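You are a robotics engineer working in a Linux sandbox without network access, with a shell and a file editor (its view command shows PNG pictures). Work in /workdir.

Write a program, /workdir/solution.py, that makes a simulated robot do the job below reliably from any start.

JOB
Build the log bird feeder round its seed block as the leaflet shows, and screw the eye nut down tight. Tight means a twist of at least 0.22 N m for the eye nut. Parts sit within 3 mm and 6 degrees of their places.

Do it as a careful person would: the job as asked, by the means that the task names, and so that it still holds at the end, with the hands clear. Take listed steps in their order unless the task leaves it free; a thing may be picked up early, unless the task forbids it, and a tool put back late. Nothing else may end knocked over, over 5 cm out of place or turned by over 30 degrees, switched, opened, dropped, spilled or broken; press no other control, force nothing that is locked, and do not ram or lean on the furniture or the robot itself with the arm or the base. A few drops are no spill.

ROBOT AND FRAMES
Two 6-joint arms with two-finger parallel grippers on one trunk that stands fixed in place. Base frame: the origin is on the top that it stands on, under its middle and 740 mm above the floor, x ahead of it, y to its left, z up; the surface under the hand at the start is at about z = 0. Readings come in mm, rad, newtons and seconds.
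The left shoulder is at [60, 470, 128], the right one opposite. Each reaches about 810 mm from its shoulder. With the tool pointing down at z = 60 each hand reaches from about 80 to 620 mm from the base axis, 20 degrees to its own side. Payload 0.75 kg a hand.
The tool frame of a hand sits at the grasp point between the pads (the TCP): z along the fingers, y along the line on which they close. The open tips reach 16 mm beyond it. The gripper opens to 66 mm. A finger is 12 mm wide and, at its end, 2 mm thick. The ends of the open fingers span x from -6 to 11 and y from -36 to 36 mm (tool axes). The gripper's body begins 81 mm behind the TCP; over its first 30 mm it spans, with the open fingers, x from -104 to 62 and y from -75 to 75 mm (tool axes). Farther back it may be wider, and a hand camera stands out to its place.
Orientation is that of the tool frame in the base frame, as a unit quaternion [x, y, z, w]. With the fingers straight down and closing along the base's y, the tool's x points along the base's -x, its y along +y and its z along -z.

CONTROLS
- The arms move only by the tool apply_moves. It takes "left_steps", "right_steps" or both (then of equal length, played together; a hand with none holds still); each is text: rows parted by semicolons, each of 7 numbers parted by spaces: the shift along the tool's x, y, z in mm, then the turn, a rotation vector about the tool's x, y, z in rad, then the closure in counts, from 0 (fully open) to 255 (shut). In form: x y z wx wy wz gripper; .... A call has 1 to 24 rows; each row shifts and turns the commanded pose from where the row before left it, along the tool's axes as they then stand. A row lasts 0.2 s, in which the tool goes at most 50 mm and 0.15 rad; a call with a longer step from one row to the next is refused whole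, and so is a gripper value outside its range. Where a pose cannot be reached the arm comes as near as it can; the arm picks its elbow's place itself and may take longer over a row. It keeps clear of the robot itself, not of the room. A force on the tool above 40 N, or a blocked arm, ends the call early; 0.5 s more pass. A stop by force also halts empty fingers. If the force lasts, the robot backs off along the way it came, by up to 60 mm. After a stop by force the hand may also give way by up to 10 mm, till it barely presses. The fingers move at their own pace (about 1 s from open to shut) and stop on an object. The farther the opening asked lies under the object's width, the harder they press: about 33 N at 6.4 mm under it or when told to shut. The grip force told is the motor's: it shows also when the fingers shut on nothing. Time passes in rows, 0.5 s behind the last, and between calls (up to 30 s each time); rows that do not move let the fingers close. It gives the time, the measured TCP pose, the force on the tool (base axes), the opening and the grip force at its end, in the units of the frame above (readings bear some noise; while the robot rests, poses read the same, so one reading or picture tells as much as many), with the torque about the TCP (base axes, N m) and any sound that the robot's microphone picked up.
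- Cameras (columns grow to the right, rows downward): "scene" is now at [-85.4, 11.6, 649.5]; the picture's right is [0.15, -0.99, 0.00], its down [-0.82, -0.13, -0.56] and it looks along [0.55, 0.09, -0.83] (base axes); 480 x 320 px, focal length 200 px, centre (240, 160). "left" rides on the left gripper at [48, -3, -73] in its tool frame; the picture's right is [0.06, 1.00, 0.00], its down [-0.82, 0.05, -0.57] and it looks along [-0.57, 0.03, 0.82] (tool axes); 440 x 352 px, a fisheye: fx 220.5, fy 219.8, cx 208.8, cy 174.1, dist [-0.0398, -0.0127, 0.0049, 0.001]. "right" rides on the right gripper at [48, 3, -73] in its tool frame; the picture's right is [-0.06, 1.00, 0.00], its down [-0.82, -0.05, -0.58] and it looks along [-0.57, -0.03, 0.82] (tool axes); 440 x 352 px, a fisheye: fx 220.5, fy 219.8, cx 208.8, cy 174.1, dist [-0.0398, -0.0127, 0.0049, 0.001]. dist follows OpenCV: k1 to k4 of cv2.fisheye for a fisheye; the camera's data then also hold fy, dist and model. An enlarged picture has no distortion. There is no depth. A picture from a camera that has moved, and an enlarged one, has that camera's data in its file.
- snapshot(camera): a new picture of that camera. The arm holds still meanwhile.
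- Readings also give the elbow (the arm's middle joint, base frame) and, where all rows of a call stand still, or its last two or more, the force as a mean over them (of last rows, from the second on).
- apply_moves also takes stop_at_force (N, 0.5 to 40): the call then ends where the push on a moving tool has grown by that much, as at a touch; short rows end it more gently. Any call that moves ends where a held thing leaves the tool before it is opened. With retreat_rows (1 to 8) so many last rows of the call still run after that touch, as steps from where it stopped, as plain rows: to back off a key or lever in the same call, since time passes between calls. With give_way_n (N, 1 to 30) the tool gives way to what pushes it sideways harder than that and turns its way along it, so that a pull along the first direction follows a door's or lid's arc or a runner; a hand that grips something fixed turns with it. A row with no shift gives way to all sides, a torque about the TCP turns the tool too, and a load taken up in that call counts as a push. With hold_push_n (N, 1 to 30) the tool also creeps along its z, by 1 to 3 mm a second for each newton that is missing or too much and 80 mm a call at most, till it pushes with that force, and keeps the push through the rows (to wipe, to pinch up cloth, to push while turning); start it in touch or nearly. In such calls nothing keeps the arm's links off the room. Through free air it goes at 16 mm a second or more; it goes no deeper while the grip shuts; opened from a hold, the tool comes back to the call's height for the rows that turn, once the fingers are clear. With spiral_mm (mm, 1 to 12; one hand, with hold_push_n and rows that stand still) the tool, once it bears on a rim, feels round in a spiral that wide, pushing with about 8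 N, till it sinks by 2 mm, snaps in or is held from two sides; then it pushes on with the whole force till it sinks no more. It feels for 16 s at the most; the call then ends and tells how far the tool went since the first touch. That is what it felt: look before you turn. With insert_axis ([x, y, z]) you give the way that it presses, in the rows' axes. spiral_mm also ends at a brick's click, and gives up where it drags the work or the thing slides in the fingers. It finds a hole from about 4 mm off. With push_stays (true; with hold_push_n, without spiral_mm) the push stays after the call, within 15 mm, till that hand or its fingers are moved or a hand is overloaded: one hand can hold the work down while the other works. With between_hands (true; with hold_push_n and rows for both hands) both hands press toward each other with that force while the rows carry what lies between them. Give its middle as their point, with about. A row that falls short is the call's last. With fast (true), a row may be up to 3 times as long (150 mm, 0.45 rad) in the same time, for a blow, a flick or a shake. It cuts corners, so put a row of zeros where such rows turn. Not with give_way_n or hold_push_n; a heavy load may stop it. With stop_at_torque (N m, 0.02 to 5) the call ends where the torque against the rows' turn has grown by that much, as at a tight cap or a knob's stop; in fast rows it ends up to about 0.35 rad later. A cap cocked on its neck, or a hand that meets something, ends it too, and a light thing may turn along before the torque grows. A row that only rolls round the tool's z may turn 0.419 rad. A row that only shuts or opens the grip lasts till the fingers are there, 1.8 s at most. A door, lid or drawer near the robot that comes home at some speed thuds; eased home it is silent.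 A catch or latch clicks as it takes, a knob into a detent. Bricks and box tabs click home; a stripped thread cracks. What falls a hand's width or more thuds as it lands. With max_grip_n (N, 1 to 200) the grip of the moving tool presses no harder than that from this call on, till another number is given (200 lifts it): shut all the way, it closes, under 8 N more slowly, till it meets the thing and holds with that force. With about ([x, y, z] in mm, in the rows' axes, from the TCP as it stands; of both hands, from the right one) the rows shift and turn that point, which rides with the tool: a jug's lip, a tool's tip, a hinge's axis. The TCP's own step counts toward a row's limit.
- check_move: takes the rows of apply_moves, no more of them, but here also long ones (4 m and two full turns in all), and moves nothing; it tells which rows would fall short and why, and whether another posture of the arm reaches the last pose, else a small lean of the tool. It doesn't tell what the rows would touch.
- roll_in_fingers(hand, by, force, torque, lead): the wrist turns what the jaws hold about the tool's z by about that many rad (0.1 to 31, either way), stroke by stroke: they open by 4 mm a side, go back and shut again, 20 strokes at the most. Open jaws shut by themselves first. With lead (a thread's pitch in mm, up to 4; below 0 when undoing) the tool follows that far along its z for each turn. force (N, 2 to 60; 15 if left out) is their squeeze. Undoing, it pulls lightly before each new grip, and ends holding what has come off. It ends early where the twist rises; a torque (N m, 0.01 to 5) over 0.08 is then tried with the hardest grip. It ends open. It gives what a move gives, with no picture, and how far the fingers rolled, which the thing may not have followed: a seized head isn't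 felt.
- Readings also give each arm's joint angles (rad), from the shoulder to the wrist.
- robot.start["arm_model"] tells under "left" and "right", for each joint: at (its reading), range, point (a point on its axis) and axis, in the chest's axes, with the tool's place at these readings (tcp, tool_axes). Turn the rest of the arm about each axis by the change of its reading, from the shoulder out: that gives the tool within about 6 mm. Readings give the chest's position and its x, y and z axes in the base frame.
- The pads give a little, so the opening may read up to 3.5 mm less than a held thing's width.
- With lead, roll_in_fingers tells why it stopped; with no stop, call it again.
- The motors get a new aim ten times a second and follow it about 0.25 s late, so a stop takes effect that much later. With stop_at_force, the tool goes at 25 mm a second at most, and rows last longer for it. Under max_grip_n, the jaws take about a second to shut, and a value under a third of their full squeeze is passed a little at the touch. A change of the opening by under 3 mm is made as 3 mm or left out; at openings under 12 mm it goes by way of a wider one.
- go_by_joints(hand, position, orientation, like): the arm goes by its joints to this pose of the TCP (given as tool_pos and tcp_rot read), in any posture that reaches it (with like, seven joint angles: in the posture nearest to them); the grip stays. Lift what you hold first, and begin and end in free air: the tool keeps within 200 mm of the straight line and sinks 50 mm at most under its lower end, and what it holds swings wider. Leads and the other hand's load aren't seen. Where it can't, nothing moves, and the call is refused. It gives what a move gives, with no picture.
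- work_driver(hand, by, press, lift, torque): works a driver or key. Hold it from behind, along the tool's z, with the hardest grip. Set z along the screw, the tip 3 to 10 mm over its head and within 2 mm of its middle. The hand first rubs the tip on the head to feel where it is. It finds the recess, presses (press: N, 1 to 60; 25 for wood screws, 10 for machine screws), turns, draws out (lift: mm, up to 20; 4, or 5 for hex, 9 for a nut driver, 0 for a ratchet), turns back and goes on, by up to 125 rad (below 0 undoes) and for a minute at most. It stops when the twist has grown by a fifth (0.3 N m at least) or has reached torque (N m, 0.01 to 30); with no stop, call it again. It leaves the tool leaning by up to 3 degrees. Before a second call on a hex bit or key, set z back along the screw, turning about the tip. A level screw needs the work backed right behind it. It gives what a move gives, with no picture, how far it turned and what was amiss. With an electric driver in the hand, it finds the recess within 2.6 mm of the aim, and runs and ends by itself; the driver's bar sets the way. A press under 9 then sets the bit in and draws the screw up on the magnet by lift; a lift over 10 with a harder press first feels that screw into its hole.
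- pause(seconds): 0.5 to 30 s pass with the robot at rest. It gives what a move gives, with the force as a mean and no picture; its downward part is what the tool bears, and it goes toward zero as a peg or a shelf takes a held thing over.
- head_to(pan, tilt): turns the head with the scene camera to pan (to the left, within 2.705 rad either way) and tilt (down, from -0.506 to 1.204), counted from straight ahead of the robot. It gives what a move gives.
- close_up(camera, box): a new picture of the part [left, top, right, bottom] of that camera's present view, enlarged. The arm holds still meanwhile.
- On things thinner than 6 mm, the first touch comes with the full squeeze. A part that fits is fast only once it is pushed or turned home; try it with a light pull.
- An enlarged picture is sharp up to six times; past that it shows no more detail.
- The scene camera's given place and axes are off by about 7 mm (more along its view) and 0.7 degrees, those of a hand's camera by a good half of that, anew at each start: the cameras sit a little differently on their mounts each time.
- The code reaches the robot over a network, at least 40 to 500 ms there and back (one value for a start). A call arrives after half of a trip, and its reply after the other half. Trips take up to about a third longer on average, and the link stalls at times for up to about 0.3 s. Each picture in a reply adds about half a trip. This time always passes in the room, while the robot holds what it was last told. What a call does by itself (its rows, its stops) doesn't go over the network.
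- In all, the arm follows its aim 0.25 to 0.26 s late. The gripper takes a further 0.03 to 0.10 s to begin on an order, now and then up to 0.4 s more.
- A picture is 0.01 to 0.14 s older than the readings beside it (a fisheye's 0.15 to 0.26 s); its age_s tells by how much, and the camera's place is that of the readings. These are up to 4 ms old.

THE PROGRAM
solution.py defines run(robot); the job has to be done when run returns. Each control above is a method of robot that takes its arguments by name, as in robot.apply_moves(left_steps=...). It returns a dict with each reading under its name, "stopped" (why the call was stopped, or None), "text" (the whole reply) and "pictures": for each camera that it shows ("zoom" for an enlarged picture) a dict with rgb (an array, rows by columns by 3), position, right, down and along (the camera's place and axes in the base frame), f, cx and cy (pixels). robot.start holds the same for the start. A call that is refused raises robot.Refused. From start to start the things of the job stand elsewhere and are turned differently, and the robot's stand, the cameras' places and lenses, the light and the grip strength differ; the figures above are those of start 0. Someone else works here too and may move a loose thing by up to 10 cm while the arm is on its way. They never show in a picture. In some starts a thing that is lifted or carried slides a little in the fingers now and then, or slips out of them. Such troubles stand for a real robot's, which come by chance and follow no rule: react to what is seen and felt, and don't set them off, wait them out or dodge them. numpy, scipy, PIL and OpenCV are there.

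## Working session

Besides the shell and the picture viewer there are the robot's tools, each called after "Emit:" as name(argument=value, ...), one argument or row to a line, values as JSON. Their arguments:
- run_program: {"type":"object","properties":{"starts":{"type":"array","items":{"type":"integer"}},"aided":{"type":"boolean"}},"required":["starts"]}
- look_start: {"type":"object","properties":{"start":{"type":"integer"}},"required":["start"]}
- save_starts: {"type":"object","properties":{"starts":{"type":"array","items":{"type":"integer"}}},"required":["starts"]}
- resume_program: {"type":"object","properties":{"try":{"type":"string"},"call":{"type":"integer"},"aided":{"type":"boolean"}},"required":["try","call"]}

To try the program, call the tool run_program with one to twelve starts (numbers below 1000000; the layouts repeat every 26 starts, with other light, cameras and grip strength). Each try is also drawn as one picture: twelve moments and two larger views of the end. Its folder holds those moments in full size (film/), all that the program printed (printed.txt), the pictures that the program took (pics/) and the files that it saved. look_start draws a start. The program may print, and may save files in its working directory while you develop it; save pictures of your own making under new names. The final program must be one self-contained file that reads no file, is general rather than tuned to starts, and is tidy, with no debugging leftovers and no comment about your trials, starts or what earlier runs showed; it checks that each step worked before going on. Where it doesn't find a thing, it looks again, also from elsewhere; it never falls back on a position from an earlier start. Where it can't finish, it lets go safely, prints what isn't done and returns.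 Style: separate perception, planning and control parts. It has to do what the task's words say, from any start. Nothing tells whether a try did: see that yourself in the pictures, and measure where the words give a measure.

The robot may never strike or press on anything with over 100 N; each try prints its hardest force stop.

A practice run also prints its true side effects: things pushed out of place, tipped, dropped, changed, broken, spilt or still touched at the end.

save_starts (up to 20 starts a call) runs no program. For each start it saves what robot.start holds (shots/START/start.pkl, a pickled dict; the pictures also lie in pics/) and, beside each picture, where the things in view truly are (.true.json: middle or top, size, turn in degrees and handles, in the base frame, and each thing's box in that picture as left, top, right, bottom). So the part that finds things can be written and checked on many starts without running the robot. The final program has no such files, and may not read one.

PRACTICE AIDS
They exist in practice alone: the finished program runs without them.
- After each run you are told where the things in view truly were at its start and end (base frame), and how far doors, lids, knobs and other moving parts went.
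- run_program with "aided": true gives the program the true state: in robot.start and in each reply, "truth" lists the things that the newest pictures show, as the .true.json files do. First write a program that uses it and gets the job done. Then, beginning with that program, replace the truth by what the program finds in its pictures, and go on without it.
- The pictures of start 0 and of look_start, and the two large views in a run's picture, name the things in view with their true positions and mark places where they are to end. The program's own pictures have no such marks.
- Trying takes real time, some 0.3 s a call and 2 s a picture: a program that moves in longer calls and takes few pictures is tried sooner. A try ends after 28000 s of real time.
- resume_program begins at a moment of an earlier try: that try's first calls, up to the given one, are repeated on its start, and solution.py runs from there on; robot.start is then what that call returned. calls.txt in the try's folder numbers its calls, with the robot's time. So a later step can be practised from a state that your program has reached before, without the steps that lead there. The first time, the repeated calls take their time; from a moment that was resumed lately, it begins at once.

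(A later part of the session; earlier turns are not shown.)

```bash
cd /workdir; cat src/k_job.py
```

```text
# ======================================================================================
# The job
# ======================================================================================

class Job:
    """Works through the leaflet's steps by what is known of the world, and recovers from troubles."""

    TRIES, STROKES = 12, 70

    def __init__(self, robot):
        self.rig, self.world = Rig(robot), World()
        self.eyes = Eyes(self.rig, self.world)
        self.hands = Hands(self.rig, self.world, self.eyes)
        self.tries, self.relaid = collections.Counter(), collections.Counter()
        self.upset, self.tight_strokes = False, 0

    def stage(self):
        """How many seats are still empty."""
        return sum(len(seats) for _, seats in self.world.open_steps())

    def holder(self):
        return next((arm for arm in self.rig.arms if arm.held), None)

    def done(self):
        """The nut is tight down on the collar; if it stands higher, it has to feel tight twice."""
        if self.stage() or not self.tight_strokes:
            return False
        return self.tight_strokes > 1 or self.world.of(NUT)[0].local[2, 3] < NUT_DOWN + 3

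    def work(self):
        while not self.done() and self.tries[self.stage()] < (self.TRIES if self.stage() else self.STROKES):
            self.tries[self.stage()] += 1
            self.attempt(self.advance)

    def attempt(self, action, *arguments):
        """Do something; a trouble is told and noted, for the next round to deal with."""
        try:
            action(*arguments)
        except (Trouble, ValueError) as trouble:
            print(f'Trouble: {trouble}')
            self.upset = True
            if isinstance(trouble, Slip) and trouble.arm.held:
                self.hands.lose(trouble.arm)

    def advance(self):
        """Put the next part in its place, or give the nut a stroke."""
        world = self.world
        if world.floor is None:
            self.begin()
        if self.upset:
            self.recover()
        if world.stale:
            self.survey()
        while not self.holder() and not all(part.sure for part in world.feeder()):
            self.check(next(part for part in world.feeder() if not part.sure))
        if not self.stage():
            self.tight_strokes = self.tight_strokes + 1 if self.hands.stroke(world.of(NUT)[0]) else 0
            return
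        kind, seats = world.open_steps()[0]
        if self.holder() and (self.holder().held.kind is not kind or self.tries[self.stage()] % 3 == 0):
            self.set_aside(self.holder())
        seat = max(seats, key=lambda seat: self.planner(kind, seat).hardness) if len(seats) > 1 else seats[0]
        self.deliver(self.holder() or self.fetch(kind, seat), seat)

    def begin(self):
        """Raise both hands out of the head camera's view, set up the cameras and find the parts."""
        for arm in self.rig.arms:
            if not arm.aim_known:
                arm.follow((arm.joints - 0.22 * np.eye(6)[1])[None], free=False)
                arm.renew_aim(self.hands.rest_pose(arm))
            self.eyes.calibrate_hand(arm)
        self.eyes.first_survey()
        for arm in self.rig.arms:
            side = np.sign(arm.link.shoulder[1])
            arm.travel(tool_at((400, side * 300, 230), -10, -side * 30), self.hands.space(arm))
            self.eyes.look(arm)

    def recover(self):
        """Get the hands clear. What they may have disturbed has to be looked at again."""
        world = self.world
        if not self.holder() and any(np.linalg.norm((arm.hand.position - world.floor.position)[:2]) < 150 for arm in self.rig.arms):
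            world.doubt_top()
        self.upset, world.stale = False, True
        for arm in sorted(self.rig.arms, key=lambda arm: bool(arm.held)):
            self.hands.withdraw(arm)

    def survey(self):
        for arm in sorted(self.rig.arms, key=lambda arm: bool(arm.held)):
            self.hands.park(arm)
        self.eyes.survey()

    def check(self, part):
        """Look at a part of the feeder from a few sides. If it lies askew it is laid again; if it has gone it is sought."""
        findings = []
        while len(findings) < 3 and not part.sure:
            arm = self.hands.view(part.middle, near(part.kind), part)
            findings.append(self.eyes.judge(arm, part) if arm else (0.4, part.local))
        share, found = max(findings, key=lambda finding: finding[0])
        if share < 0.4 and not part.sure:
            self.world.forget(part)
            self.world.doubt_top()
        elif not part.sure and part.kind is not NUT and self.relaid[self.stage()] < 2:
            self.relaid[self.stage()] += 1
            part.parent, part.local = None, self.world.floor.pose @ found
        part.sure = True

    def locate(self, kind):
        """Look about till a loose part of this kind is known, and all such have been seen well."""
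        world, places = self.world, None
        for _ in range(30):
            doubtful = [part for part in world.loose(kind) if not part.sure]
            if doubtful:
                self.explore(kind, doubtful[0].middle, near(kind), doubtful[0])
            elif world.loose(kind):
                return
            elif places is None:
                self.survey()
                places = search_places(world, kind)
            elif places:
                self.explore(kind, places.pop(0), 210.0)
        raise Trouble(f'no {kind.name} is to be found')

    def explore(self, kind, place, distance, part=None):
        arm = self.hands.view(place, distance, part)
        if arm:
            self.eyes.explore(arm, kind, place)
        elif part:
            self.world.forget(part)

    def planner(self, kind, seat):
        retry = max(self.tries[self.stage()] - 1, 0)
        return Planner(self.rig.arms, self.hands.obstacles(), kind, self.world.floor.pose @ seat, retry)

    def fetch(self, kind, seat):
        """Take up a part for this seat, first one that lies on the feeder; return the arm."""
        world = self.world
        self.locate(kind)
        parts = [part for part in world.loose(kind) if np.linalg.norm((part.middle - world.floor.position)[:2]) < 80]
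        parts = parts or world.loose(kind)
        if kind is COLLAR and parts[0].pose[2, 2] > 0.9 and parts[0].position[2] < DIM['rail_top'] - 3:
            self.hands.perch(parts[0])
        planner = self.planner(kind, seat)
        grip = planner.taking(parts) or planner.lifting(parts)
        if grip is None:
            parts[0].sure = False
            raise Trouble(f'no hand can take the {kind.name}')
        self.hands.take(grip)
        return grip.arm

    def deliver(self, arm, seat):
        """Seat the held part, handing it over first where that helps; if it cannot be seated as it is held, lay it down."""
        kind = arm.held.kind
        planner = self.planner(kind, seat)
        cost, place = planner.held_seating(arm)
        if cost > planner.HAND_OVER + planner.hardness:
            meeting = planner.meeting(arm, inverse(arm.held.local)[None], np.array([arm.width]), np.zeros(1))
            if meeting and meeting[2].cost < cost:
                self.hands.hand_over(arm, *meeting[1:])
                arm = meeting[2].arm
                cost, place = planner.held_seating(arm)
        if not np.isfinite(cost):
            self.set_aside(arm, planner)
            return
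        self.hands.park(self.rig.other(arm))
        put = self.hands.start_nut if kind is NUT else self.hands.lay if kind.mouth is None else self.hands.thread
        put(arm, seat @ inverse(planner.seat) @ place)

    def set_aside(self, arm, planner=None):
        """Lay the held part down; given a planner, if possible so that there is a way from there to its seat."""
        kind = arm.held.kind
        places = resting_places(arm, self.world.table, self.hands.obstacles(), self.hands.random)
        if not len(places):
            raise Trouble(f'there is no place to lay the {kind.name} down')
        self.hands.park(self.rig.other(arm))
        useful = (place for place in places if planner and planner.taking([Part(kind, place)]))
        self.hands.put_down(arm, next(useful, places[0]))

    def finish(self):
        """Lay down what is still held, take the hands clear and tell how things stand."""
        for arm in self.rig.arms if self.world.floor else ():
            self.attempt(self.hands.withdraw, arm)
            for _ in range(3):
                if arm.held:
                    self.attempt(self.set_aside, arm)
            self.attempt(self.hands.park, arm)
        lacking = [f'{len(seats)} x {kind.name}' for kind, seats in self.world.open_steps()]
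        if lacking:
            print('Not done. Still to be put in place: ' + ', '.join(lacking) + '; then the eye nut has to be tightened.')
        else:
            print('The feeder is built and the eye nut is tight.' if self.done() else 'Not done: the eye nut is not tight.')


def run(robot):
    job = Job(robot)
    try:
        job.work()
    finally:
        job.finish()
```

```bash
cd /workdir; cat src/j_hands.py
```

```text
# ======================================================================================
# Control: handling the parts
# ======================================================================================

HARDEST = 200.0
TIGHT = 0.3


class Hands:
    """What the hands do with the parts, each step guided and checked by looks or by feel."""

    def __init__(self, rig, world, eyes):
        self.rig, self.world, self.eyes = rig, world, eyes
        self.gauges = {arm: TwistGauge() for arm in rig.arms}
        self.random = np.random.default_rng(0)

    def obstacles(self):
        """The parts that no hand holds."""
        return [part for part in self.world.parts if not any(part is arm.held for arm in self.rig.arms)]

    def space(self, arm):
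        other = self.rig.other(arm)
        return Space(self.obstacles() + other.bodies + [other.held] * bool(other.held))

    @staticmethod
    def rest_pose(arm):
        return tool_at((300, np.sign(arm.link.shoulder[1]) * 480, 290))

    def park(self, arm):
        if apart(arm.hand.pose, self.rest_pose(arm))[0] > 40:
            arm.travel(self.rest_pose(arm), self.space(arm))

    def back_off(self, arm):
        arm.glide(arm.hand.pose @ shift(z=-BACK_OFF))

    def withdraw(self, arm):
        """Draw a hand straight out from among things: upward if it holds a part, else backward."""
        space = self.space(arm)
        if not arm.held and arm.closure == SHUT:
            arm.spread(arm.opening + 12)
        for _ in range(10 if arm.held else 2):
            goal = shift(z=25) @ arm.hand.pose if arm.held else arm.hand.pose @ shift(z=-20)
            posture, cost = strain(arm.link, goal)
            now, then = clearance(arm.link, np.array([arm.joints, posture]), arm.opening, space, arm.load())
            if now > (6 if arm.held else 15) or then < min(now - 3, 0) or not np.isfinite(cost):
                return
            arm.glide(goal, pace=8.0, free=False)

    def view(self, place, distance, part=None):
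        """Bring an empty hand's camera so near to a place, where perhaps a part lies; return the arm."""
        blockers = [body for body in self.obstacles() if body is not part]
        plan = plan_view(self.rig.arms, place, distance, Space(self.obstacles()), blockers, self.random)
        if plan is None:
            return None
        arm, goal = plan
        self.park(self.rig.other(arm))
        arm.travel(goal, self.space(arm))
        arm.spread(FULL_OPENING)
        return arm

    def approach(self, arm, station, **sights):
        """Go to a station near things; where the hand's place there is in doubt, look from farther back first."""
        for back in (130.0, 70.0):
            doubt = arm.drift.doubt(arm.drift.posture(station))
            if np.sqrt(np.trace(doubt[:3, :3])) > back / 14:
                stops = [station @ shift(z=-back), shift(z=back / 2) @ station @ shift(z=-back / 2), shift(z=back) @ station]
                costs = stance_costs(arm.link, np.array([stops]), arm.opening, self.space(arm))
                if np.isfinite(costs.min()):
                    arm.travel(stops[np.argmin(costs)], self.space(arm))
                    self.eyes.look(arm, **sights)
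        arm.travel(station, self.space(arm))

    def close_on(self, grip, helper=None, sink=0.0, force=None):
        """Bring the fingers round a part, guided by the hand's camera, and close them."""
        arm, part, tool = grip.arm, grip.part, grip.tool
        part.sure = False
        arm.spread(grip.width + (10 if helper else 12))
        self.approach(arm, part.pose @ tool @ shift(z=-BACK_OFF), helper=helper)
        for _ in range(3):
            close = (part.middle, 45.0) if part.kind in (COLLAR, NUT) else None
            if self.eyes.look(arm, part, close=close, helper=helper) < 0.45:
                raise Trouble(f'the {part.kind.name} is not where it was')
            station = part.pose @ tool @ shift(z=-BACK_OFF)
            distance, angle = apart(station, arm.hand.pose)
            if distance < 7 and angle < 5:
                break
            arm.travel(station, self.space(arm))
        arm.glide(part.pose @ tool @ shift(z=-14), within=2.0)
        arm.glide(part.pose @ tool, within=1.3)
        if sink:
            arm.glide(shift(z=-sink) @ part.pose @ tool, pace=4.0, free=False)
        arm.squeeze(force or part.kind.squeeze)
        if abs(arm.opening + 1.5 - grip.width) > 4:
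            raise Trouble(f'the fingers have not closed on the {part.kind.name}')
        part.attach(arm.hand)
        arm.held, arm.width, part.sure = part, grip.width, True

    def take(self, grip):
        arm = grip.arm
        self.park(self.rig.other(arm))
        self.close_on(grip, sink=3.0 * (grip.part.kind is COLLAR and grip.part.pose[2, 2] > 0))
        arm.glide(shift(z=25) @ arm.hand.pose)
        self.withdraw(arm)

    def leave(self, arm, parent, local, room):
        """Let go of the held part, which then has this pose, opening by so much; and back off."""
        part = arm.held
        part.parent, part.local = parent, local
        arm.let_go(room)
        self.back_off(arm)
        return part

    def put_down(self, arm, place):
        """Lay the held part on a level top, in this pose."""
        place_in_air = shift(z=arm.held.kind.drop) @ place
        self.approach(arm, shift(z=25) @ place_in_air @ inverse(arm.held.local))
        with contextlib.suppress(Trouble):
            self.eyes.look(arm)
        arm.glide(shift(z=-3) @ place_in_air @ inverse(arm.held.local), pace=5.0, free=False)
        arm.held.sure = False
        self.leave(arm, None, place, 10)

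    def pinch(self, grip):
        """Lift the collar by its cone, which slides out of a firm grip; a light one holds it, if not every time."""
        arm, collar = grip.arm, grip.part
        for _ in range(8):
            self.close_on(grip, sink=4.0, force=4.0)
            stood = collar.pose
            with contextlib.suppress(Slip):
                arm.glide(shift(z=13) @ arm.hand.pose, pace=3.0, free=False)
                if arm.opening > 24:
                    return
                arm.glide(stood @ inverse(collar.local), pace=3.0, free=False)
            collar.parent, collar.local, arm.held = None, stood, None
        raise Trouble('the collar slides out of the fingers')

    def perch(self, collar):
        """Set the collar on a rail that is narrower than it, so that the fingers can reach past its rim."""
        plan = plan_perch(self.rig.arms, collar, rail_spots(self.world), Space(self.obstacles()))
        if plan is None:
            raise Trouble('there is no way to take the collar to a rail')
        grip, goal = plan
        arm = grip.arm
        self.park(self.rig.other(arm))
        self.pinch(grip)
        arm.travel(shift(z=10) @ goal, self.space(arm), pace=12.0)
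        rail = min(self.world.of(PARTS_TRAY, RACK), key=lambda part: apart(part.pose, goal)[0])
        goal = inverse(rail.pose) @ goal
        self.eyes.look(arm, rail)
        arm.glide(rail.pose @ goal, pace=4.0, within=1.5)
        arm.glide(shift(z=-4) @ rail.pose @ goal, pace=3.0, free=False)
        self.leave(arm, None, pose((*collar.position[:2], DIM['rail_top'])), 12)

    def hand_over(self, giver, place, grip):
        """Hold the part at this place in the air, and have the other hand take it."""
        self.park(grip.arm)
        giver.travel(place @ inverse(giver.held.local), self.space(giver))
        self.eyes.look(giver)
        self.close_on(grip._replace(part=giver.held), giver)
        giver.let_go(10)
        self.back_off(giver)
        self.park(giver)

    def lose(self, arm):
        """Note that the held part has slipped: perhaps onto its seat, else to somewhere else."""
        part, arm.held, floor = arm.held, None, self.world.floor
        kind, seats = self.world.open_steps()[0]
        below = [seat for seat in seats if np.linalg.norm((part.pose - floor.pose @ seat)[:2, 3]) < 10]
        if below and kind is part.kind:
            part.parent, part.local, part.sure = floor, below[0], False
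        else:
            self.world.forget(part)

    def hover(self, arm, seat, height):
        return shift(z=height) @ self.world.floor.pose @ seat @ inverse(arm.held.local)

    def misfit(self, arm, seat, marks):
        """How far the marks of the held part are from their places."""
        return carry(arm.held.pose, marks) - carry(self.world.floor.pose @ seat, marks)

    def align(self, arm, seat, height, marks, within, **sights):
        """Look and correct, till the marks of the held part are within so many mm of straight above their places."""
        for _ in range(5):
            self.eyes.look(arm, **sights)
            error = self.misfit(arm, seat, marks)
            if np.linalg.norm(error[:, :2], axis=1).max() < within and np.abs(error[:, 2] - height).max() < 2.0:
                return
            arm.settle(self.hover(arm, seat, height), 0.7 * within, carry(arm.held.local, marks))

    def release(self, arm, seat):
        """Leave the held part on its seat, and see whether it sits right."""
        arm.held.sure = False
        self.eyes.judge(arm, self.leave(arm, self.world.floor, seat, 7))

    def lay(self, arm, seat):
        """Lay the held log or gable into the notches, and press it home before letting go."""
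        marks = [(-DIM['notch_at'], 0, 0), (DIM['notch_at'], 0, 0)]
        self.approach(arm, self.hover(arm, seat, 25))
        self.eyes.look(arm)
        for _ in range(3):
            arm.glide(self.hover(arm, seat, 8))
            self.align(arm, seat, 8, marks, 1.2)
            arm.glide(self.hover(arm, seat, 0), pace=3.0, free=False)
            arm.bear_down(10.0)
            arm.bear_down(0.0)
            if self.misfit(arm, seat, marks)[:, 2].mean() < 1.2:
                break
        self.release(arm, seat)

    def enter(self, arm, seat, depth):
        """Set the held part's hole on the tip of the rod, and lower it by about so much; if need be, feel round for it."""
        kind = arm.held.kind
        top, mouth = entry_height(kind, seat), [kind.mouth * Z]
        rod = carry(self.world.floor.pose, DIM['rod_top'] * Z)
        self.approach(arm, self.hover(arm, seat, top + 15))
        self.eyes.look(arm, head=(rod - 90 * Z, 150))
        sights = dict(head=(rod - 20 * Z, 110), close=(rod, 40.0) if kind in (COLLAR, NUT) else None)
        for attempt in range(6):
            arm.glide(self.hover(arm, seat, top + 3))
            self.align(arm, seat, top + 3, mouth, 0.7, **sights)
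            pressed = self.hover(arm, seat, top - depth - 3)
            arm.glide(pressed, pace=3.0, free=False)
            if attempt % 2:
                spiral = [shift(*(2.2 * np.sin(turns * np.pi / 3) * rotation(2 * np.pi * turns * Z)[0])) @ pressed
                          for turns in np.linspace(0, 3, 37)[1:]]
                arm.trace(spiral, pace=2.0, free=False)
            self.eyes.look(arm, **sights)
            error = self.misfit(arm, seat, mouth)[0]
            if error[2] < top - depth / 2 and np.linalg.norm(error[:2]) < 2.2:
                return
        raise Trouble(f'the {kind.name} does not go over the rod')

    def thread(self, arm, seat):
        """Lower the held part down the rod onto its seat."""
        self.enter(arm, seat, 6.0)
        top, drop = entry_height(arm.held.kind, seat), arm.held.kind.drop
        for height in np.linspace(top, 12, int(top / 50) + 1)[1:]:
            arm.glide(self.hover(arm, seat, height), pace=10.0, free=False)
            self.eyes.look(arm)
        arm.glide(self.hover(arm, seat, drop), pace=4.0, free=False)
        self.release(arm, seat)

    def start_nut(self, arm, seat):
        """Set the nut on the rod and give it its first turn."""
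        self.enter(arm, seat, 2.0)
        arm.trace([self.hover(arm, seat @ turn(Z, -angle), -5) for angle in range(0, 76, 3)], free=False)
        self.leave_nut(arm, DIM['rod_top'] - 2)

    def leave_nut(self, arm, height):
        floor = self.world.floor
        angle = heading((inverse(floor.pose) @ arm.held.pose)[:3, 0])
        self.leave(arm, floor, shift(z=height) @ turn(Z, angle), 15)

    def stroke(self, nut):
        """Turn the nut on by one hand's stroke, bearing down so that the feeder stays; tell whether it is tight."""
        plan = plan_stroke(self.rig.arms, nut, Space([part for part in self.world.parts if part is not nut]))
        if plan is None:
            raise Trouble('no hand reaches the eye nut')
        grip, span = plan
        arm, gauge = grip.arm, self.gauges[grip.arm]
        self.park(self.rig.other(arm))
        self.close_on(grip, force=HARDEST)
        start, axis, height = arm.hand.pose, pose(nut.position), (inverse(self.world.floor.pose) @ nut.pose)[2, 3]
        angle, twists = 0.0, [0.0, 0.0]
        try:
            while angle < span and min(twists[-2:]) < TIGHT:
                loaded = twists[-1] > TIGHT / 2
                step = (span - angle) / np.ceil((span - angle) / (12 if loaded else 26))
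                arm.bear_down(30.0 if loaded else 20.0)
                arc = [axis @ turn(Z, -angle - part) @ inverse(axis) @ start for part in np.linspace(0, step, 8)[1:]]
                arm.trace(arc, pace=30.0, free=False)
                angle = round(angle + step, 3)
                twists.append(gauge.twist(arm.hand.pose, arm.torque))
            arm.bear_down(0.0)
        finally:
            self.leave_nut(arm, height - angle / 360)
        return min(twists[-2:]) >= TIGHT
```

```bash
cd /workdir; cat src/i_looks.py
```

```text
# ======================================================================================
# Perception: looking through the robot's cameras
# ======================================================================================

class Eyes:
    """Takes pictures, and brings the world and the hands into line with them."""

    BARS = (0.72, 0.66, 0.6, 0.52)

    def __init__(self, rig, world):
        self.rig, self.world = rig, world
        self.head = self.wide = None

    def _picture(self, camera, box=None):
        if box is None:
            return self.rig.call('snapshot', camera=camera)['pictures'][camera]
        return self.rig.call('close_up', camera=camera, box=[int(edge) for edge in box])['pictures']['zoom']

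    def _close_view(self, name, whole, centre, radius):
        """An enlarged view of a ball of space, from the camera that took the whole view."""
        middle = whole.project(centre)
        half = max(radius * whole.focal[0] / np.linalg.norm(centre - whole.position), 27)
        half = np.minimum(np.array([1.5 if name == 'scene' else 1, 1]) * int(min(half, 130)), whole.size // 2)
        middle = np.clip(middle, half, whole.size - half).round()
        return View(self._picture(name, [*(middle - half), *(middle + half)]), whole.parent)

    def _panorama(self):
        """Six enlarged pictures of the table, joined into one view."""
        tile = np.array([3, 2]) * min(int(self.wide.focal[0] / 5), 53)
        top = self.wide.project(np.array([760.0, 0, 70]))[1]
        corner = np.clip([self.wide.size[0] / 2 - 1.5 * tile[0], top], 0, self.wide.size - tile * (3, 2)).astype(int)
        rows = [[self._picture('scene', [*(corner + tile * (i, j)), *(corner + tile * (i + 1, j + 1))])
                 for i in range(3)] for j in range(2)]
        joined = np.vstack([np.hstack([picture['rgb'] for picture in row]) for row in rows])
        return View(dict(rows[0][0], rgb=joined), self.head)

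    def _robot_in(self, view):
        """The bodies of the robot that may show in a view."""
        own = [arm.palm for arm in self.rig.arms if view.rides_on(arm.hand)]
        return [body for body in self.rig.bodies() if body not in own]

    def blockers(self, view):
        """All that may hide something from a view."""
        return [self.world.table, *self.world.parts, *self._robot_in(view)]

    def calibrate_hand(self, arm):
        """Find where the hand's camera sits, from the fingertips at several openings."""
        arm.camera.balance(self._picture(arm.side))
        sights = []
        for opening in (25.0, 45.0, FULL_OPENING):
            arm.spread(opening)
            view = View(self._picture(arm.side, (100, 80, 320, 300)), arm.camera)
            sights.append((view, arm.tips, arm.roots))
        Fit(sights, {arm.camera: information(4.0, 0.4)}).run((16, 12, 8, 5, 3, 2, 1, 1))

    def first_survey(self):
        """Find all things from the head; turn it and start anew while one of the fixtures is missing."""
        for pan, tilt in ((0.0, 0.9), (0.1, 0.82), (-0.1, 0.96)):
            self.rig.call('head_to', pan=pan, tilt=tilt)
            self._survey_anew()
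            if not any(self.world.lacks(kind) for kind in FIXTURES):
                return
        if self.world.lacks(FLOOR):
            raise Trouble('the feeder floor is not in sight')

    def _survey_anew(self):
        """Set up the head camera by the things that stand on the table, and find the parts."""
        world, picture = self.world, self._picture('scene')
        self.head = Camera(given_pose(picture))
        self.head.balance(picture)
        self.wide = View(picture, self.head)
        view = self._panorama()
        world.table, world.parts = find_table(self.wide), []
        if not world.discover(view, (RACK, FLOOR), self.rig.bodies(), (0.7, 0.6, 0.5)):
            return
        ahead = self.head.pose[:3, 2]
        along = shift(*(ahead * np.mean([part.position[2] for part in world.parts]) / -ahead[2]))
        for body in (self.head, *world.parts):
            body.pose = along @ body.pose
        self._settle(view, world.parts, [], information(12.0, 0.7))
        world.table = find_table(self.wide)
        world.room = surroundings(world.table)
        for leaflet in world.discover(self.wide, (LEAFLET,), self.rig.bodies(), (0.75, 0.6, 0.4)):
            lower(leaflet, self.head.position, [])
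        world.discover(view, KINDS[1:], self.rig.bodies(), self.BARS)
        for tray in world.of(PARTS_TRAY):
            if sum(carry(inverse(tray.pose), gable.position)[1] for gable in world.of(GABLE) if gable.pose[2, 2] > 0.9) > 0:
                tray.pose = tray.pose @ turn(Z, 180)
        self._settle(view, world.of(*KINDS[1:]), world.of(FLOOR, RACK, PARTS_TRAY), information(5.0, 0.5))
        for part in world.of(LOG, GABLE, ROOF):
            part.sure = part.pose[2, 2] > 0.9 and part.position[2] > DIM['rail_top'] + 5

    def _settle(self, view, parts, grounds, head_belief=None):
        """Put these parts down on the grounds, and fit them (and perhaps the head camera) to a view."""
        for part in sorted(parts, key=lambda part: part.kind not in FIXTURES):
            lower(part, view.position, grounds)
        free = {part: rest_belief(part.kind) for part in parts}
        if head_belief is not None:
            free[self.head] = head_belief
        Fit([(view, parts, self.blockers(view))], free).run((4.0, 2.0, 1.5))

    def _discover(self, view, kinds, bars):
        """Add and return the lacking parts of these kinds that a view shows."""
        grounds = [part for part in self.world.parts if part.sure and part.kind is not LEAFLET]
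        found = self.world.discover(view, kinds, self._robot_in(view), bars)
        if found:
            self._settle(view, found, grounds)
        return found

    def survey(self):
        """From the head: follow the feeder if it has moved, forget what has gone and find what is lacking."""
        world, view = self.world, self._panorama()
        parts, feeder = world.loose(), world.feeder()
        free = {part: rest_belief(part.kind, 0.05, 3.0, 3.0) for part in (*parts, world.floor)}
        free[self.head] = information(2.5, 0.2)
        fit = Fit([(view, [*parts, *feeder, *world.of(RACK, PARTS_TRAY)], self.blockers(view))], free).run((4.0, 2.0, 1.5))
        gone = [part for part in parts if fit.support(part)[0] < 0.45 and fit.support(part)[1] > 0.8 * part.kind.size]
        share = fit.support(*feeder)[0]
        fit.undo([part for part in parts if apart(part.local, fit.belief[part])[0] < 5])
        for part in gone:
            world.forget(part)
        if share < 0.55:
            self._follow_feeder(view, share)
        self._discover(view, [kind for kind in KINDS if kind not in FIXTURES], self.BARS)
        world.stale = False

    def _follow_feeder(self, view, share):
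        """Seek the feeder round its last place; take the new place if more of its outline shows there."""
        feeder, blockers = self.world.feeder(), self.blockers(view)
        floor, before = feeder[0], feeder[0].pose
        floor.pose = best_slide(view, feeder, blockers, before, 112.0, 90.0)[0]
        fit = Fit([(view, feeder, blockers)], {floor: rest_belief(FLOOR)}).run((6.0, 3.0, 1.5))
        if fit.support(*feeder)[0] < share + 0.05:
            floor.pose = before

    def explore(self, arm, kind, place):
        """From the hand: find parts of a kind anew round a place. Those that are near enough become sure."""
        world = self.world
        for part in world.loose(kind):
            if not part.sure and np.linalg.norm(part.middle - place) < 30:
                world.forget(part)
        self.look(arm)
        view = View(self._picture(arm.side), arm.camera)
        for part in self._discover(view, [kind], self.BARS[::3]):
            if np.linalg.norm(part.middle - place) < 50 + kind.size / 4:
                part.sure = self.look(arm, part, close=(part.middle, 0.6 * kind.size + 15), variants=kind.mix_ups) > 0.5
                if not part.sure:
                    world.forget(part)

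    def judge(self, arm, part):
        """Look at a part of the feeder, which becomes sure if it sits right; return its share and its pose on the floor."""
        seat, kind = part.local, part.kind
        variants = [turn(Z, angle) for angle in range(20, 180, 20)] if kind is NUT else ()
        share = self.look(arm, part, close=(part.middle, 45.0) if kind in (COLLAR, NUT) else None, variants=variants)
        found, error = part.local, offset(part.local, seat)
        if kind is NUT:
            part.sure = share > 0.45
        else:
            part.sure = (share > 0.45 and np.linalg.norm(error[:2]) < 2.7 and abs(error[2]) < 2.5 + kind.drop
                         and np.linalg.norm(error[3:]) < 5 * DEG)
            part.local = seat
        return share, found

    def _sight(self, view):
        """The parts that lie in a view, with all that may hide them."""
        parts = [part for part in self.world.parts if part.kind is not LEAFLET
                 and view.shows(view.project(carry(part.pose, part.kind.dots))).any()]
        return view, parts, self.blockers(view)

    def _belief(self, part):
        """How firmly a part that is being worked on is taken to be where it was."""
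        if part.parent is None:
            return rest_belief(part.kind, slip=4.0, swing=4.0)
        if part.parent is not self.world.floor:
            return information((1.5, 0.5, 1.5), (1.5, 3.0, 1.5), part.parent.pose)
        return information((0.3, 0.3, 1.0), (0.2, 0.2, 10.0)) if part.kind is NUT else information(2.0, 3.0)

    def look(self, arm, target=None, close=None, helper=None, head=None, variants=()):
        """Fit the hand, what it holds, the feeder and the target to new pictures; tell what share of the target shows.

        close and head are balls (centre, radius) to enlarge in the hand's and the head's camera; helper
        is the other arm, whose camera then looks too; variants are other turns that the target may have.
        """
        world, arms = self.world, [arm, helper] if helper else [arm]
        wholes = [View(self._picture(each.side), each.camera) for each in arms]
        closes = [self._close_view(each.side, whole, *close) for each, whole in zip(arms, wholes) if close]
        sights = [self._sight(view) for view in wholes + closes]
        from_head = [self._sight(self._close_view('scene', self.wide, *head))] if head else []
        seen = list(dict.fromkeys(part for _, parts, _ in sights + from_head for part in parts))
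        worked = [part for part in seen if part is target or any(part is each.held for each in self.rig.arms)]
        others = [part for part in world.loose() if part in seen and part is not target]
        free = {each.hand: np.linalg.inv(each.drift.doubt(each.joints)) for each in arms}
        free.update({part: information(2.0, 2.0) for part in others})
        free[world.floor] = information((2.0, 2.0, 0.1), (0.1, 0.1, 0.7))
        free.update({part: self._belief(part) for part in worked})
        if head:
            free[self.head] = information(2.5, 0.2)
        for each, whole in zip(arms, wholes):
            self._swing_hand(each, whole, seen)
        fit = Fit(sights + from_head, free).run((8.0, 4.0, 2.0, 1.2))
        supports, (share, length) = {part: fit.support(part) for part in seen}, fit.support(*seen)
        fit.undo(others + [self.head] * bool(head))
        if share < 0.38 and length > 200:
            fit.undo(free)
            raise Trouble(f'the {arm.side} camera does not show things where they should be')
        for each in arms:
            each.drift.learn(each.joints, each.hand.pose, fit.covariance_of(each.hand))
        for part in others:
            if part.sure and supports[part][0] < 0.25 and supports[part][1] > 200:
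                part.sure, world.stale = False, True
        for part in worked:
            if part.kind not in FIXTURES:
                supports[part] = self._reconsider(sights, part, supports[part], variants if part is target else ())
        if arm.held in seen and supports[arm.held][0] < 0.3 and supports[arm.held][1] > 200:
            raise Trouble(f'the {arm.held.kind.name} has shifted in the fingers')
        return supports.get(target, (0.0,))[0]

    def _swing_hand(self, arm, view, seen):
        """Where the hand's lean is in much doubt, find it roughly by the colours."""
        doubt = np.sqrt(np.diag(arm.drift.doubt(arm.joints))[3:].sum()) / DEG
        resting = [part for part in seen if not part.rides_on(arm.hand)]
        if doubt > 1.5 and resting:
            wrist = carry(arm.hand.pose, -150 * Z)
            swing_into_place([view], arm.hand, wrist, resting, self.blockers(view), min(2.5 * doubt, 7.0))

    def _reconsider(self, sights, part, support, variants):
        """Try a fitted part also where it may have slid or been pushed to, and in other turns; return its support."""
        starts = [part.pose] + [part.pose @ variant for variant in variants]
        if part.parent in (None, self.world.floor):
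            frame = pose(part.middle)
        else:
            frame = part.parent.pose @ turn(X, 90)
        if part.parent is not self.world.floor or part.kind.mouth is None:
            view, _, blockers = sights[0]
            reach, degrees = (15.0, 12.0) if support[0] > 0.5 else (24.0, 48.0)
            elsewhere, gain = best_slide(view, [part], blockers, frame, reach, degrees)
            starts += [elsewhere] if gain > 0.05 else []
        return best_fit(sights, part, starts, self._belief(part)) if len(starts) > 1 else support
```

```bash
cd /workdir; cat src/h_control.py
```

```text
# ======================================================================================
# Control: the arms
# ======================================================================================

SHUT = 255


class Trouble(Exception):
    """A step has not worked out."""


class Slip(Trouble):
    """The held part has left the fingers of an arm."""

    def __init__(self, arm):
        super().__init__(f'a part has slipped from the {arm.side} hand')
        self.arm = arm


class Drift:
    """Where the hand truly is for given joint readings, as learnt from looks.

    The state is an offset for each joint, a shift and a turn of the arm's foot, and a twist
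    of the hand that holds only near the posture of the last look.
    """

    NEAR = np.diag([1.5] * 3 + [0.006] * 3) ** 2

    def __init__(self, plain):
        self.plain, self.link = plain, copy.copy(plain)
        self.state, self.last = np.zeros(18), np.zeros(6)
        self.covariance = np.diag([0.03] * 6 + [7.0] * 3 + [0.012] * 3 + [0.0] * 6) ** 2
        self.covariance[12:, 12:] = self.NEAR

    def _kept(self, joints):
        return np.exp(-np.linalg.norm((joints - self.last) * (2, 2, 2, 1, 1, 0.5)) ** 2)

    def hand(self, joints):
        return nudge(self.link.tool(joints), self._kept(joints) * self.state[12:])

    def posture(self, hand):
        near = self._kept(self.link.postures(hand)[0]) * self.state[12:]
        return self.link.postures(nudge(hand, -near))[0]

    def _foresee(self, joints):
        """The hand's twist for each of the state's numbers, and the state's covariance, in this posture."""
        foot = np.eye(6)
        foot[:3, 3:] = np.cross(np.eye(3), self.link.tool(joints)[:3, 3] - self.link.shoulder).T
        keep = np.concatenate([np.ones(12), np.full(6, min(self._kept(joints), 0.95))])
        covariance = self.covariance * np.outer(keep, keep)
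        covariance[12:, 12:] += (1 - keep[-1] ** 2) * self.NEAR
        return np.hstack([self.link.jacobian(joints), foot, np.eye(6)]), covariance

    def doubt(self, joints):
        """The covariance of the hand's pose."""
        basis, covariance = self._foresee(joints)
        return basis @ covariance @ basis.T

    def learn(self, joints, hand, doubt):
        """Take in a look that has put the hand at this pose, and has left this doubt."""
        basis, covariance = self._foresee(joints)
        before = basis @ covariance @ basis.T
        gain = covariance @ basis.T @ np.linalg.inv(before)
        error = offset(hand, self.hand(joints))
        self.state[12:] *= self._kept(joints)
        self.state += gain @ error
        self.covariance, self.last = covariance - gain @ (before - doubt) @ gain.T, joints
        self.link.zero = self.state[:6].copy()
        self.link.shoulder, self.link.lean = self.plain.shoulder + self.state[6:9], rotation(self.state[9:12])
        self.state[12:] = offset(hand, self.link.tool(joints))


class Play:
    """How far each joint's command must lead it: by its sag, and by its friction in the way that it goes."""

    SCATTER = np.array([1.6, 2.2, 2.8, 3.3, 3.0, 3.3]) / 1000
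    LEAST_MOVE = np.array([0.9, 0.9, 1.0, 2.4, 1.8, 3.5]) / 1000

    def __init__(self):
        self.state = np.array([[0, -12, -2, 0, -3, 0], [2.5, 14, 6, 2.5, 2.5, 3]]).T / 1000
        self.covariance = np.array([np.diag([0.012, 0.4 * friction]) ** 2 for friction in self.state[:, 1]])
        self.way = np.zeros(6)

    @property
    def sag(self):
        return self.state[:, 0]

    def loosen(self, change):
        """Allow for a change of the load that the joints bear."""
        self.covariance[:, 0, 0] += (change * np.array([0.15, 1, 1, 0.8, 0.6, 0.4])) ** 2

    def commands(self, start, postures):
        """Commands for these postures. A joint that need not move is left in the middle of its play."""
        self.way, commands = np.zeros(6), []
        for posture in postures:
            moves = np.abs(posture - start) > self.LEAST_MOVE
            self.way, start = np.where(moves, np.sign(posture - start), self.way), np.where(moves, posture, start)
            commands.append(start + self.sag + self.way * self.state[:, 1])
        return np.array(commands)

    def learn(self, start, goal, end):
        """Take in where the joints have come to rest after a move through free air."""
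        self.loosen(0.0007 + 0.012 * min(np.abs(goal - start).max(), 1.0))
        error = goal - end + 0.002 * self.way * (np.abs(end - start) < 0.0005)
        for k in np.flatnonzero((self.way != 0) | (np.abs(error) > 0.005)):
            basis = np.array([1, self.way[k] or -np.sign(error[k])])
            spread = self.covariance[k] @ basis
            gain = spread / (basis @ spread + self.SCATTER[k] ** 2)
            self.state[k] += gain * (error[k] + (self.way[k] - basis[1]) * self.state[k, 1])
            self.covariance[k] += np.diag([0, 0.0002 ** 2]) - np.outer(gain, spread)


class TwistGauge:
    """Tells the twist on a turned nut from the joints' friction, which shows in the same reading.

    The friction is what was read on earlier strokes, with the hand at about the same heading.
    """

    def __init__(self):
        self.headings, self.readings = [], []

    def twist(self, hand, torque):
        now = heading(hand[:3, 2])
        near = [reading for at, reading in zip(self.headings, self.readings) if abs(wrapped(at - now)) < 15]
        self.headings.append(now)
        self.readings.append(torque[2])
        return torque[2] - (np.median(near) if len(near) > 2 else 0.4)


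class Arm:
    """One arm: the bodies that stand for it, and its moves. Poses are true ones, not readings."""

    def __init__(self, rig, side):
        self.rig, self.side = rig, side
        start = rig.robot.start
        self.plain = Linkage(start['arm_model'][side], start['chest position'])
        self.drift = Drift(self.plain)
        self.link = self.drift.link
        self.hand = Body(np.eye(4))
        self.held, self.width, self.closure = None, 0.0, 0
        self.play = Play()
        self.read(start)
        self.aim, self.aim_known, self.weight = self.plain.tool(self.joints), False, 0.0
        reading = pose(start[side + '_tool_pos'], Rotation.from_quat(start[side + '_tcp_rot']).as_matrix())
        self.camera = Camera(inverse(reading) @ given_pose(start['pictures'][side]), self.hand)

    def read(self, reply):
        self.joints = np.array(reply[self.side + '_joint angles'])[Linkage.REAL]
        self.opening, self.torque = reply[self.side + '_opening'], reply.get(self.side + '_torque')
        self.hand.pose = self.drift.hand(self.joints)
        self.bodies = gripper_bodies(self.hand, self.opening) + limb_bodies(self.link, self.joints)
        self.tips, self.roots, self.palm = self.bodies[:2], self.bodies[2:4], self.bodies[4]

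    def load(self):
        """The dots of what the hand holds, in its own frame; or None."""
        return self.held and carry(self.held.local, self.held.kind.dots)

    def bodies_at(self, hand, opening):
        return gripper_bodies(Body(hand), opening) + limb_bodies(self.link, self.drift.posture(hand))

    def _rows(self, aims):
        """Rows that take the commanded pose through these poses, split where a step is too long."""
        rows = []
        for aim in aims:
            distance, angle = apart(aim, self.aim)
            count = int(max(distance / 48, angle / 8.3)) + 1
            start, twist = self.aim, offset(aim, self.aim)
            for k in range(1, count + 1):
                target = nudge(start, twist * k / count)
                step, self.aim = inverse(self.aim) @ target, target
                rows.append(' '.join(f'{value:.5f}' for value in [*step[:3, 3], *rotvec(step)]) + f' {self.closure}')
        return rows

    def send(self, aims, **options):
        """Play the rows for these commanded poses."""
        rows = self._rows(aims)
        for first in range(0, len(rows), 24):
            self._heed(self.rig.call('apply_moves', **{self.side + '_steps': ';'.join(rows[first:first + 24])}, **options))

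    def lose_aim(self):
        self.aim, self.aim_known, self.weight = self.plain.tool(self.joints + self.play.sag), False, 0.0

    def renew_aim(self, aim=None):
        """In free air, make the commanded pose known again: where the hand is, or at a new aim."""
        aim = self.plain.tool(self.joints + self.play.sag) if aim is None else aim
        like = np.zeros(7)
        like[Linkage.REAL] = self.plain.postures(aim)[0]
        reply = self.rig.call('go_by_joints', hand=self.side, position=aim[:3, 3].tolist(),
                              orientation=Rotation.from_matrix(aim[:3, :3]).as_quat().tolist(), like=like.tolist())
        self.aim, self.aim_known = aim, True
        self._heed(reply)

    def _heed(self, reply):
        """Raise the trouble, if any, that the reply to a move tells of."""
        stopped = reply['stopped'] or ''
        if stopped:
            self.lose_aim()
        if self.held and ('left the tool' in stopped or self.opening < self.width - 5.5):
            raise Slip(self)
        if stopped:
            raise Trouble(f'the {self.side} arm was stopped: {stopped}')

    def _paced(self, postures, pace):
        """Postures for the rows of a move along these, at up to pace mm a row, gentle at both ends."""
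        places = carry(self.plain.tool(postures), [(0, 0, 0), (0, 0, -200), (150, 0, 0)])
        steps = np.maximum(np.linalg.norm(np.diff(places, axis=0), axis=2).max(axis=1),
                           200 * np.abs(np.diff(postures, axis=0)).max(axis=1))
        along = np.concatenate([[0], np.cumsum(steps + 1e-6)])
        count = int(along[-1] / pace + min(along[-1] / 8, 2.5)) + 1
        speeds = np.minimum(np.minimum(np.arange(count), np.arange(count)[::-1]) + 1, 3)
        at = along[-1] * np.cumsum(speeds) / speeds.sum()
        return np.column_stack([np.interp(at, along, column) for column in postures.T])

    def follow(self, postures, pace=30.0, free=True):
        """Move through these postures. In free air, learn from where the joints come to rest."""
        start, goal = self.joints, postures[-1]
        aims = shift(z=-self.weight) @ self.plain.tool(self.play.commands(start, self._paced(np.vstack([start, postures]), pace)))
        self.send([*aims, aims[-1]])
        if free and np.abs(goal - self.joints).max() > 0.07:
            self.lose_aim()
            raise Trouble(f'the {self.side} arm has fallen short')
        if free:
            self.play.learn(start, goal, self.joints)

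    def trace(self, poses, pace=15.0, free=True):
        """Move the hand through these poses."""
        self.follow(np.array([self.drift.posture(p) for p in poses]), pace, free)

    def glide(self, goal, pace=15.0, within=None, free=True):
        """Move the hand straight to a pose, and then correct it till it is within so many mm."""
        self.trace(line(self.hand.pose, goal)[1:], pace, free)
        if within:
            self.settle(goal, within)

    def settle(self, goal, within, marks=((0, 0, 0), (0, 0, -40), (0, 40, 0))):
        """Correct the hand till some points of it are within so many mm across, and twice that in height."""
        for attempt in range(10):
            error = (carry(goal, marks) - carry(self.hand.pose, marks)) * (1, 1, 0.5)
            if np.linalg.norm(error, axis=1).max() < within * (1 + attempt / 10):
                return
            self.trace([goal])

    def travel(self, goal, space, pace=None):
        """Take the hand to a pose by a free path."""
        if not self.aim_known:
            self.renew_aim()
        corners = Path(self.link, self.joints, self.drift.posture(goal), self.opening, space, self.load()).find()
        if corners is None:
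            raise Trouble(f'no free path for the {self.side} arm')
        self.follow(np.vstack([np.linspace(a, b, 20)[1:] for a, b in zip(corners, corners[1:])]), pace or (25.0 if self.held else 35.0))

    def bear_down(self, weight):
        """Aim so many mm below the hand's way from now on: each mm presses with about 0.4 N."""
        change, self.weight = weight - self.weight, weight
        if change:
            self.send([shift(z=-change * share) @ self.aim for share in (0.5, 1.0)])

    def spread(self, opening):
        """Set the fingers so far apart."""
        self.closure = int(round(SHUT * (1 - np.clip(opening / FULL_OPENING, 0, 1))))
        self.send([self.aim] * 2)

    def let_go(self, room):
        """Open the fingers so much wider than the held part, and return that part."""
        part, self.held = self.held, None
        self.spread(self.width + room)
        return part

    def squeeze(self, force):
        self.closure = SHUT
        self.send([self.aim] * 3, max_grip_n=force)


class Rig:
    """The robot with its two arms, whose bodies follow every reply."""

    def __init__(self, robot):
        self.robot = robot
        self.arms = [Arm(self, 'left'), Arm(self, 'right')]

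    def call(self, control, **arguments):
        try:
            reply = getattr(self.robot, control)(**arguments)
        except self.robot.Refused as refusal:
            raise Trouble(f'{control} was refused: {refusal}') from refusal
        for arm in self.arms:
            if arm.side + '_joint angles' in reply:
                arm.read(reply)
        return reply

    def other(self, arm):
        return self.arms[arm is self.arms[0]]

    def bodies(self):
        return [body for arm in self.arms for body in arm.bodies]
```

```bash
cd /workdir; sed -n 1,230p src/g_planning.py
```

```text
# ======================================================================================
# Planning: free space, grasps and paths
# ======================================================================================

class Space:
    """The distance to the nearest obstacle, on a grid over the table."""

    CELL, FAR = 4.0, 56.0
    LOW, SIZE = np.array([40.0, -820.0, -8.0]), np.array([196, 411, 113])

    def __init__(self, bodies):
        heights = self.LOW[2] + self.CELL * np.arange(self.SIZE[2])
        self.grid = np.empty(self.SIZE, np.float32)
        self.grid[:] = np.minimum(heights, self.FAR)
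        for body in bodies:
            if body.stamp is None or max(apart(body.pose, body.stamp[0])) > 0.3:
                body.stamp = body.pose, [self._patch(solid, body.pose) for solid in body.shape.solids]
            for cells, distances in body.stamp[1]:
                np.minimum(self.grid[cells], distances, out=self.grid[cells])

    def _patch(self, solid, where):
        corners = (carry(where, solid.corners) - self.LOW) / self.CELL
        first = np.clip(corners.min(axis=0) - self.FAR / self.CELL, 0, self.SIZE).astype(int)
        last = np.clip(corners.max(axis=0) + self.FAR / self.CELL + 2, 0, self.SIZE).astype(int)
        cells = tuple(slice(a, b) for a, b in zip(first, last))
        x, y, z = (np.float32(low + self.CELL * index) for low, index in zip(self.LOW, np.ogrid[cells]))
        distances = np.full(last - first, -np.inf, np.float32)
        for a, b, c, d in np.float32(solid.planes @ inverse(where)):
            np.maximum(distances, (a * x + b * y) + (c * z + d), out=distances)
        return cells, distances

    def distance(self, points):
        index = ((points - self.LOW) / self.CELL).reshape(-1, 3)
        index[:, 2] = np.maximum(index[:, 2], 0)
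        return map_coordinates(self.grid, index.T, order=1, cval=self.FAR).reshape(points.shape[:-1])


class Outline:
    """The gripper as dots, each with the margin that it has to keep."""

    def __init__(self):
        pieces = [(TIPS[side], 5.0, side) for side in TIPS] + [(ROOTS[side], 12.0, side) for side in ROOTS]
        rows = [(*dot, side, 0.3 * (spacing - 5))
                for shape, spacing, side in [*pieces, (PALM, 18.0, 0)] for dot in shape.dots(spacing)]
        rows = np.array(rows)
        self.closed, self.side = rows[:, :3], rows[:, 3]
        self.margins = rows[:, 4] + 0.04 * np.maximum(-self.closed[:, 2], 0)

    def dots(self, openings):
        return self.closed + np.multiply.outer(np.multiply.outer(openings, self.side / 2), Y)


GRIPPER = Outline()
CAMERA_AXIS = unit((-0.57, 0.0, 0.82))


def gripper_bodies(hand, opening):
    """The fingertips, the fingers' roots and the palm of a hand."""
    fingers = [Body(shift(y=side * opening / 2), shapes[side], hand) for shapes in (TIPS, ROOTS) for side in (-1, 1)]
    return [*fingers, Body(np.eye(4), PALM, hand)]


def limb_bodies(link, posture):
    joints = (link.shoulder, *link.frames(posture)[:2])
    return [Body(pose(a, axes_from(b - a, np.cross(b - a, Z) + 1e-3)), LIMB) for a, b in zip(joints, joints[1:])]


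def clearance(link, postures, openings, space, load=None):
    """How far the arm, and the dots of what it holds, keep from obstacles in each posture."""
    elbow, wrist, tools, _ = link.frames(postures)
    forearm = wrist[:, None] + np.linspace(0, 1, 9)[:, None] * (elbow - wrist)[:, None]
    gaps = [space.distance(carry(tools, GRIPPER.dots(openings))) - GRIPPER.margins,
            2 * (space.distance(forearm) - 45)]
    if load is not None:
        gaps.append(space.distance(carry(tools, load)))
    return np.hstack(gaps).min(axis=1)


def limits(link):
    """The range of each joint that moves keep to; the wrist stays bent, clear of its dead point."""
    low, high = link.low + 0.06, link.high - 0.06
    low[4], high[4] = 0.2, 1.85
    return low, high


def strain(link, tools):
    """The postures for these tool poses, and a cost for nearness to their limits (inf: beyond)."""
    postures, stretch = link.postures(tools)
    low, high = limits(link)
    room = np.minimum(postures - low, high - postures).min(axis=-1)
    cost = np.maximum(stretch - 565, 0) ** 2 / 500 + np.maximum(0.25 - room, 0) ** 2 * 40
    return postures, np.where((stretch < 600) & (room > 0), cost, np.inf)


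def crowding(gap):
    """A cost for passing so near to something."""
    return np.where(gap > 1, np.maximum(7 - np.minimum(gap, 7), 0) ** 2 / 8, np.inf)


def blindness(tools):
    """A cost for a hand camera that looks past the table."""
    return np.maximum(np.arccos(np.clip(-tools[..., 2, :3] @ CAMERA_AXIS, -1, 1)) / DEG - 50, 0) ** 2 / 900


def stance_costs(link, stations, openings, space):
    """The cost of having the tool at all of several stations (stations x choices x 4 x 4)."""
    postures, cost = strain(link, stations)
    cost = cost.max(axis=0)
    cost[np.abs(np.diff(postures, axis=0)).max(axis=(0, 2), initial=0) > 1.2] = np.inf
    openings = np.broadcast_to(openings, cost.shape)
    gap = np.full(len(cost), np.inf)
    for at_station in postures:
        live = np.flatnonzero(np.isfinite(cost) & (gap > 1))
        for chunk in np.array_split(live, len(live) // 500 + 1):
            gap[chunk] = np.minimum(gap[chunk], clearance(link, at_station[chunk], openings[chunk], space))
    return cost + crowding(gap)


class Path:
    """Finds postures between which straight moves of the joints keep a safe distance from things."""

    WEIGHTS = np.array([3, 3, 2, 0.7, 1, 0.3])
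    SAFE = 14.0

    def __init__(self, link, start, goal, opening, space, load=None):
        self.link, self.ends, self.setting = link, np.array([start, goal]), (opening, space, load)
        self.end_gaps, self.end_places = clearance(link, self.ends, *self.setting), link.tool(self.ends)[:, :3, 3]
        low, high = limits(link)
        self.low, self.high = np.minimum(low, self.ends.min(axis=0)), np.maximum(high, self.ends.max(axis=0))

    def advance(self, a, b):
        """The last safe posture on the way from a to b. Near its ends the path may be as close as they are."""
        postures = np.linspace(a, b, int(np.abs((b - a) * self.WEIGHTS).max() / 0.05) + 2)
        away = np.linalg.norm(self.link.tool(postures)[:, None, :3, 3] - self.end_places, axis=2)
        safe = clearance(self.link, postures, *self.setting) >= np.minimum((self.end_gaps - 1 + 0.15 * away).min(axis=1), self.SAFE)
        safe &= np.all((postures >= self.low - 1e-6) & (postures <= self.high + 1e-6), axis=1)
        safe &= self.link.postures(self.link.tool(postures))[1] < 603
        return b if safe.all() else postures[max(np.argmin(safe) - 2, 0)]

    def free(self, *corners):
        return all(self.advance(a, b) is b for a, b in zip(corners, corners[1:]))

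    def find(self):
        start, goal = self.ends
        raised = [[self.link.postures(shift(z=height) @ self.link.tool(end))[0] for height in (0, 30, 70, 130)]
                  for end in self.ends]
        ways = [[start, a, b, goal] for a, b in itertools.product(*raised)]
        for way in sorted(ways, key=lambda way: np.linalg.norm(np.diff(way, axis=0) * self.WEIGHTS, axis=1).sum()):
            if self.free(*way):
                return way
        way = self._explore()
        return way and self._shorten(way)

    def _explore(self):
        """Grow a tree of ways from each end toward random postures, till the two meet."""
        random = np.random.default_rng(0)
        trees = [[[end]] for end in self.ends]
        span = np.array([0.25, 0.5, 0.5, 0.7, 0.6, 0.7])

        def grow(tree, target):
            way = min(tree, key=lambda way: np.linalg.norm((way[-1] - target) * self.WEIGHTS))
            tree.append([*way, self.advance(way[-1], target)])
            return tree[-1]

        for k in range(500):
            middle = self.ends[0] + random.uniform(-0.1, 1.1) * (self.ends[1] - self.ends[0])
            one = grow(trees[k % 2], np.clip(middle + span * random.normal(size=6) * 0.6, self.low, self.high))
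            other = grow(trees[1 - k % 2], one[-1])
            if other[-1] is one[-1]:
                return (one + other[::-1])[::1 - 2 * (k % 2)]
        return None

    def _shorten(self, way):
        for backward in (False, True):
            way = [a + share * (b - a) for a, b in zip(way, way[1:]) for share in (0, 0.33, 0.67)] + [way[-1]]
            way, kept = way[::-1], [0]
            while kept[-1] < len(way) - 1:
                farther = (k for k in range(len(way) - 1, kept[-1] + 1, -1) if self.free(way[kept[-1]], way[k]))
                kept.append(next(farther, kept[-1] + 1))
            way = [way[k] for k in kept]
        return way


# ======================================================================================
# Planning: how each part gets to its seat
# ======================================================================================

BACK_OFF = 40.0
Grip = collections.namedtuple('Grip', 'cost arm part tool width')


def cheapest(grips):
    return min((grip for grip in grips if np.isfinite(grip.cost)), key=lambda grip: grip.cost, default=None)


def entry_height(kind, seat):
    """How high over its seat a part with a hole is when that meets the tip of the rod."""
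    return DIM['rod_top'] - seat[2, 3] - kind.mouth


def best_turns(link, places, motions, tools, openings, space):
    """For each grasp, the least cost of moving a part so in one of these places, and that place."""
    at = (places[:, None] @ tools).reshape(-1, 4, 4)
    stations = [motion @ at for motion in motions]
    stations = np.array([*stations, stations[-1] @ shift(z=-BACK_OFF)])
    cost = stance_costs(link, stations, np.tile(np.minimum(openings, FULL_OPENING), len(places)), space) + blindness(at)
    cost = cost.reshape(len(places), -1)
    return cost.min(axis=0), places[cost.argmin(axis=0)]


def among_best(costs, count):
    """Indices of so many of the finite costs: the least ones, with some variety."""
    order = np.argsort(costs + np.random.default_rng(0).uniform(0, 3, len(costs)))[:count]
    return order[np.isfinite(costs[order])]


class Planner:
    """Chooses the part, the arms and the grips for one seat. A grip's tool pose is in the part's frame.

    With each retry the grasps' costs are shaken more, so that other ways get their turn.
    """

    HAND_OVER = 4.0

    def __init__(self, arms, obstacles, kind, seat, retry=0):
        self.arms, self.obstacles, self.space, self.kind, self.seat = arms, obstacles, Space(obstacles), kind, seat
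        self.random = np.random.default_rng(retry)
        self.costs = kind.costs + self.random.uniform(0, min(retry, 4), len(kind.costs))
        self.seatings = {arm: self.seating(arm, kind.tools, kind.widths) for arm in arms}
        self.hardness = min((cost + kind.costs).min() for cost, _ in self.seatings.values())
```

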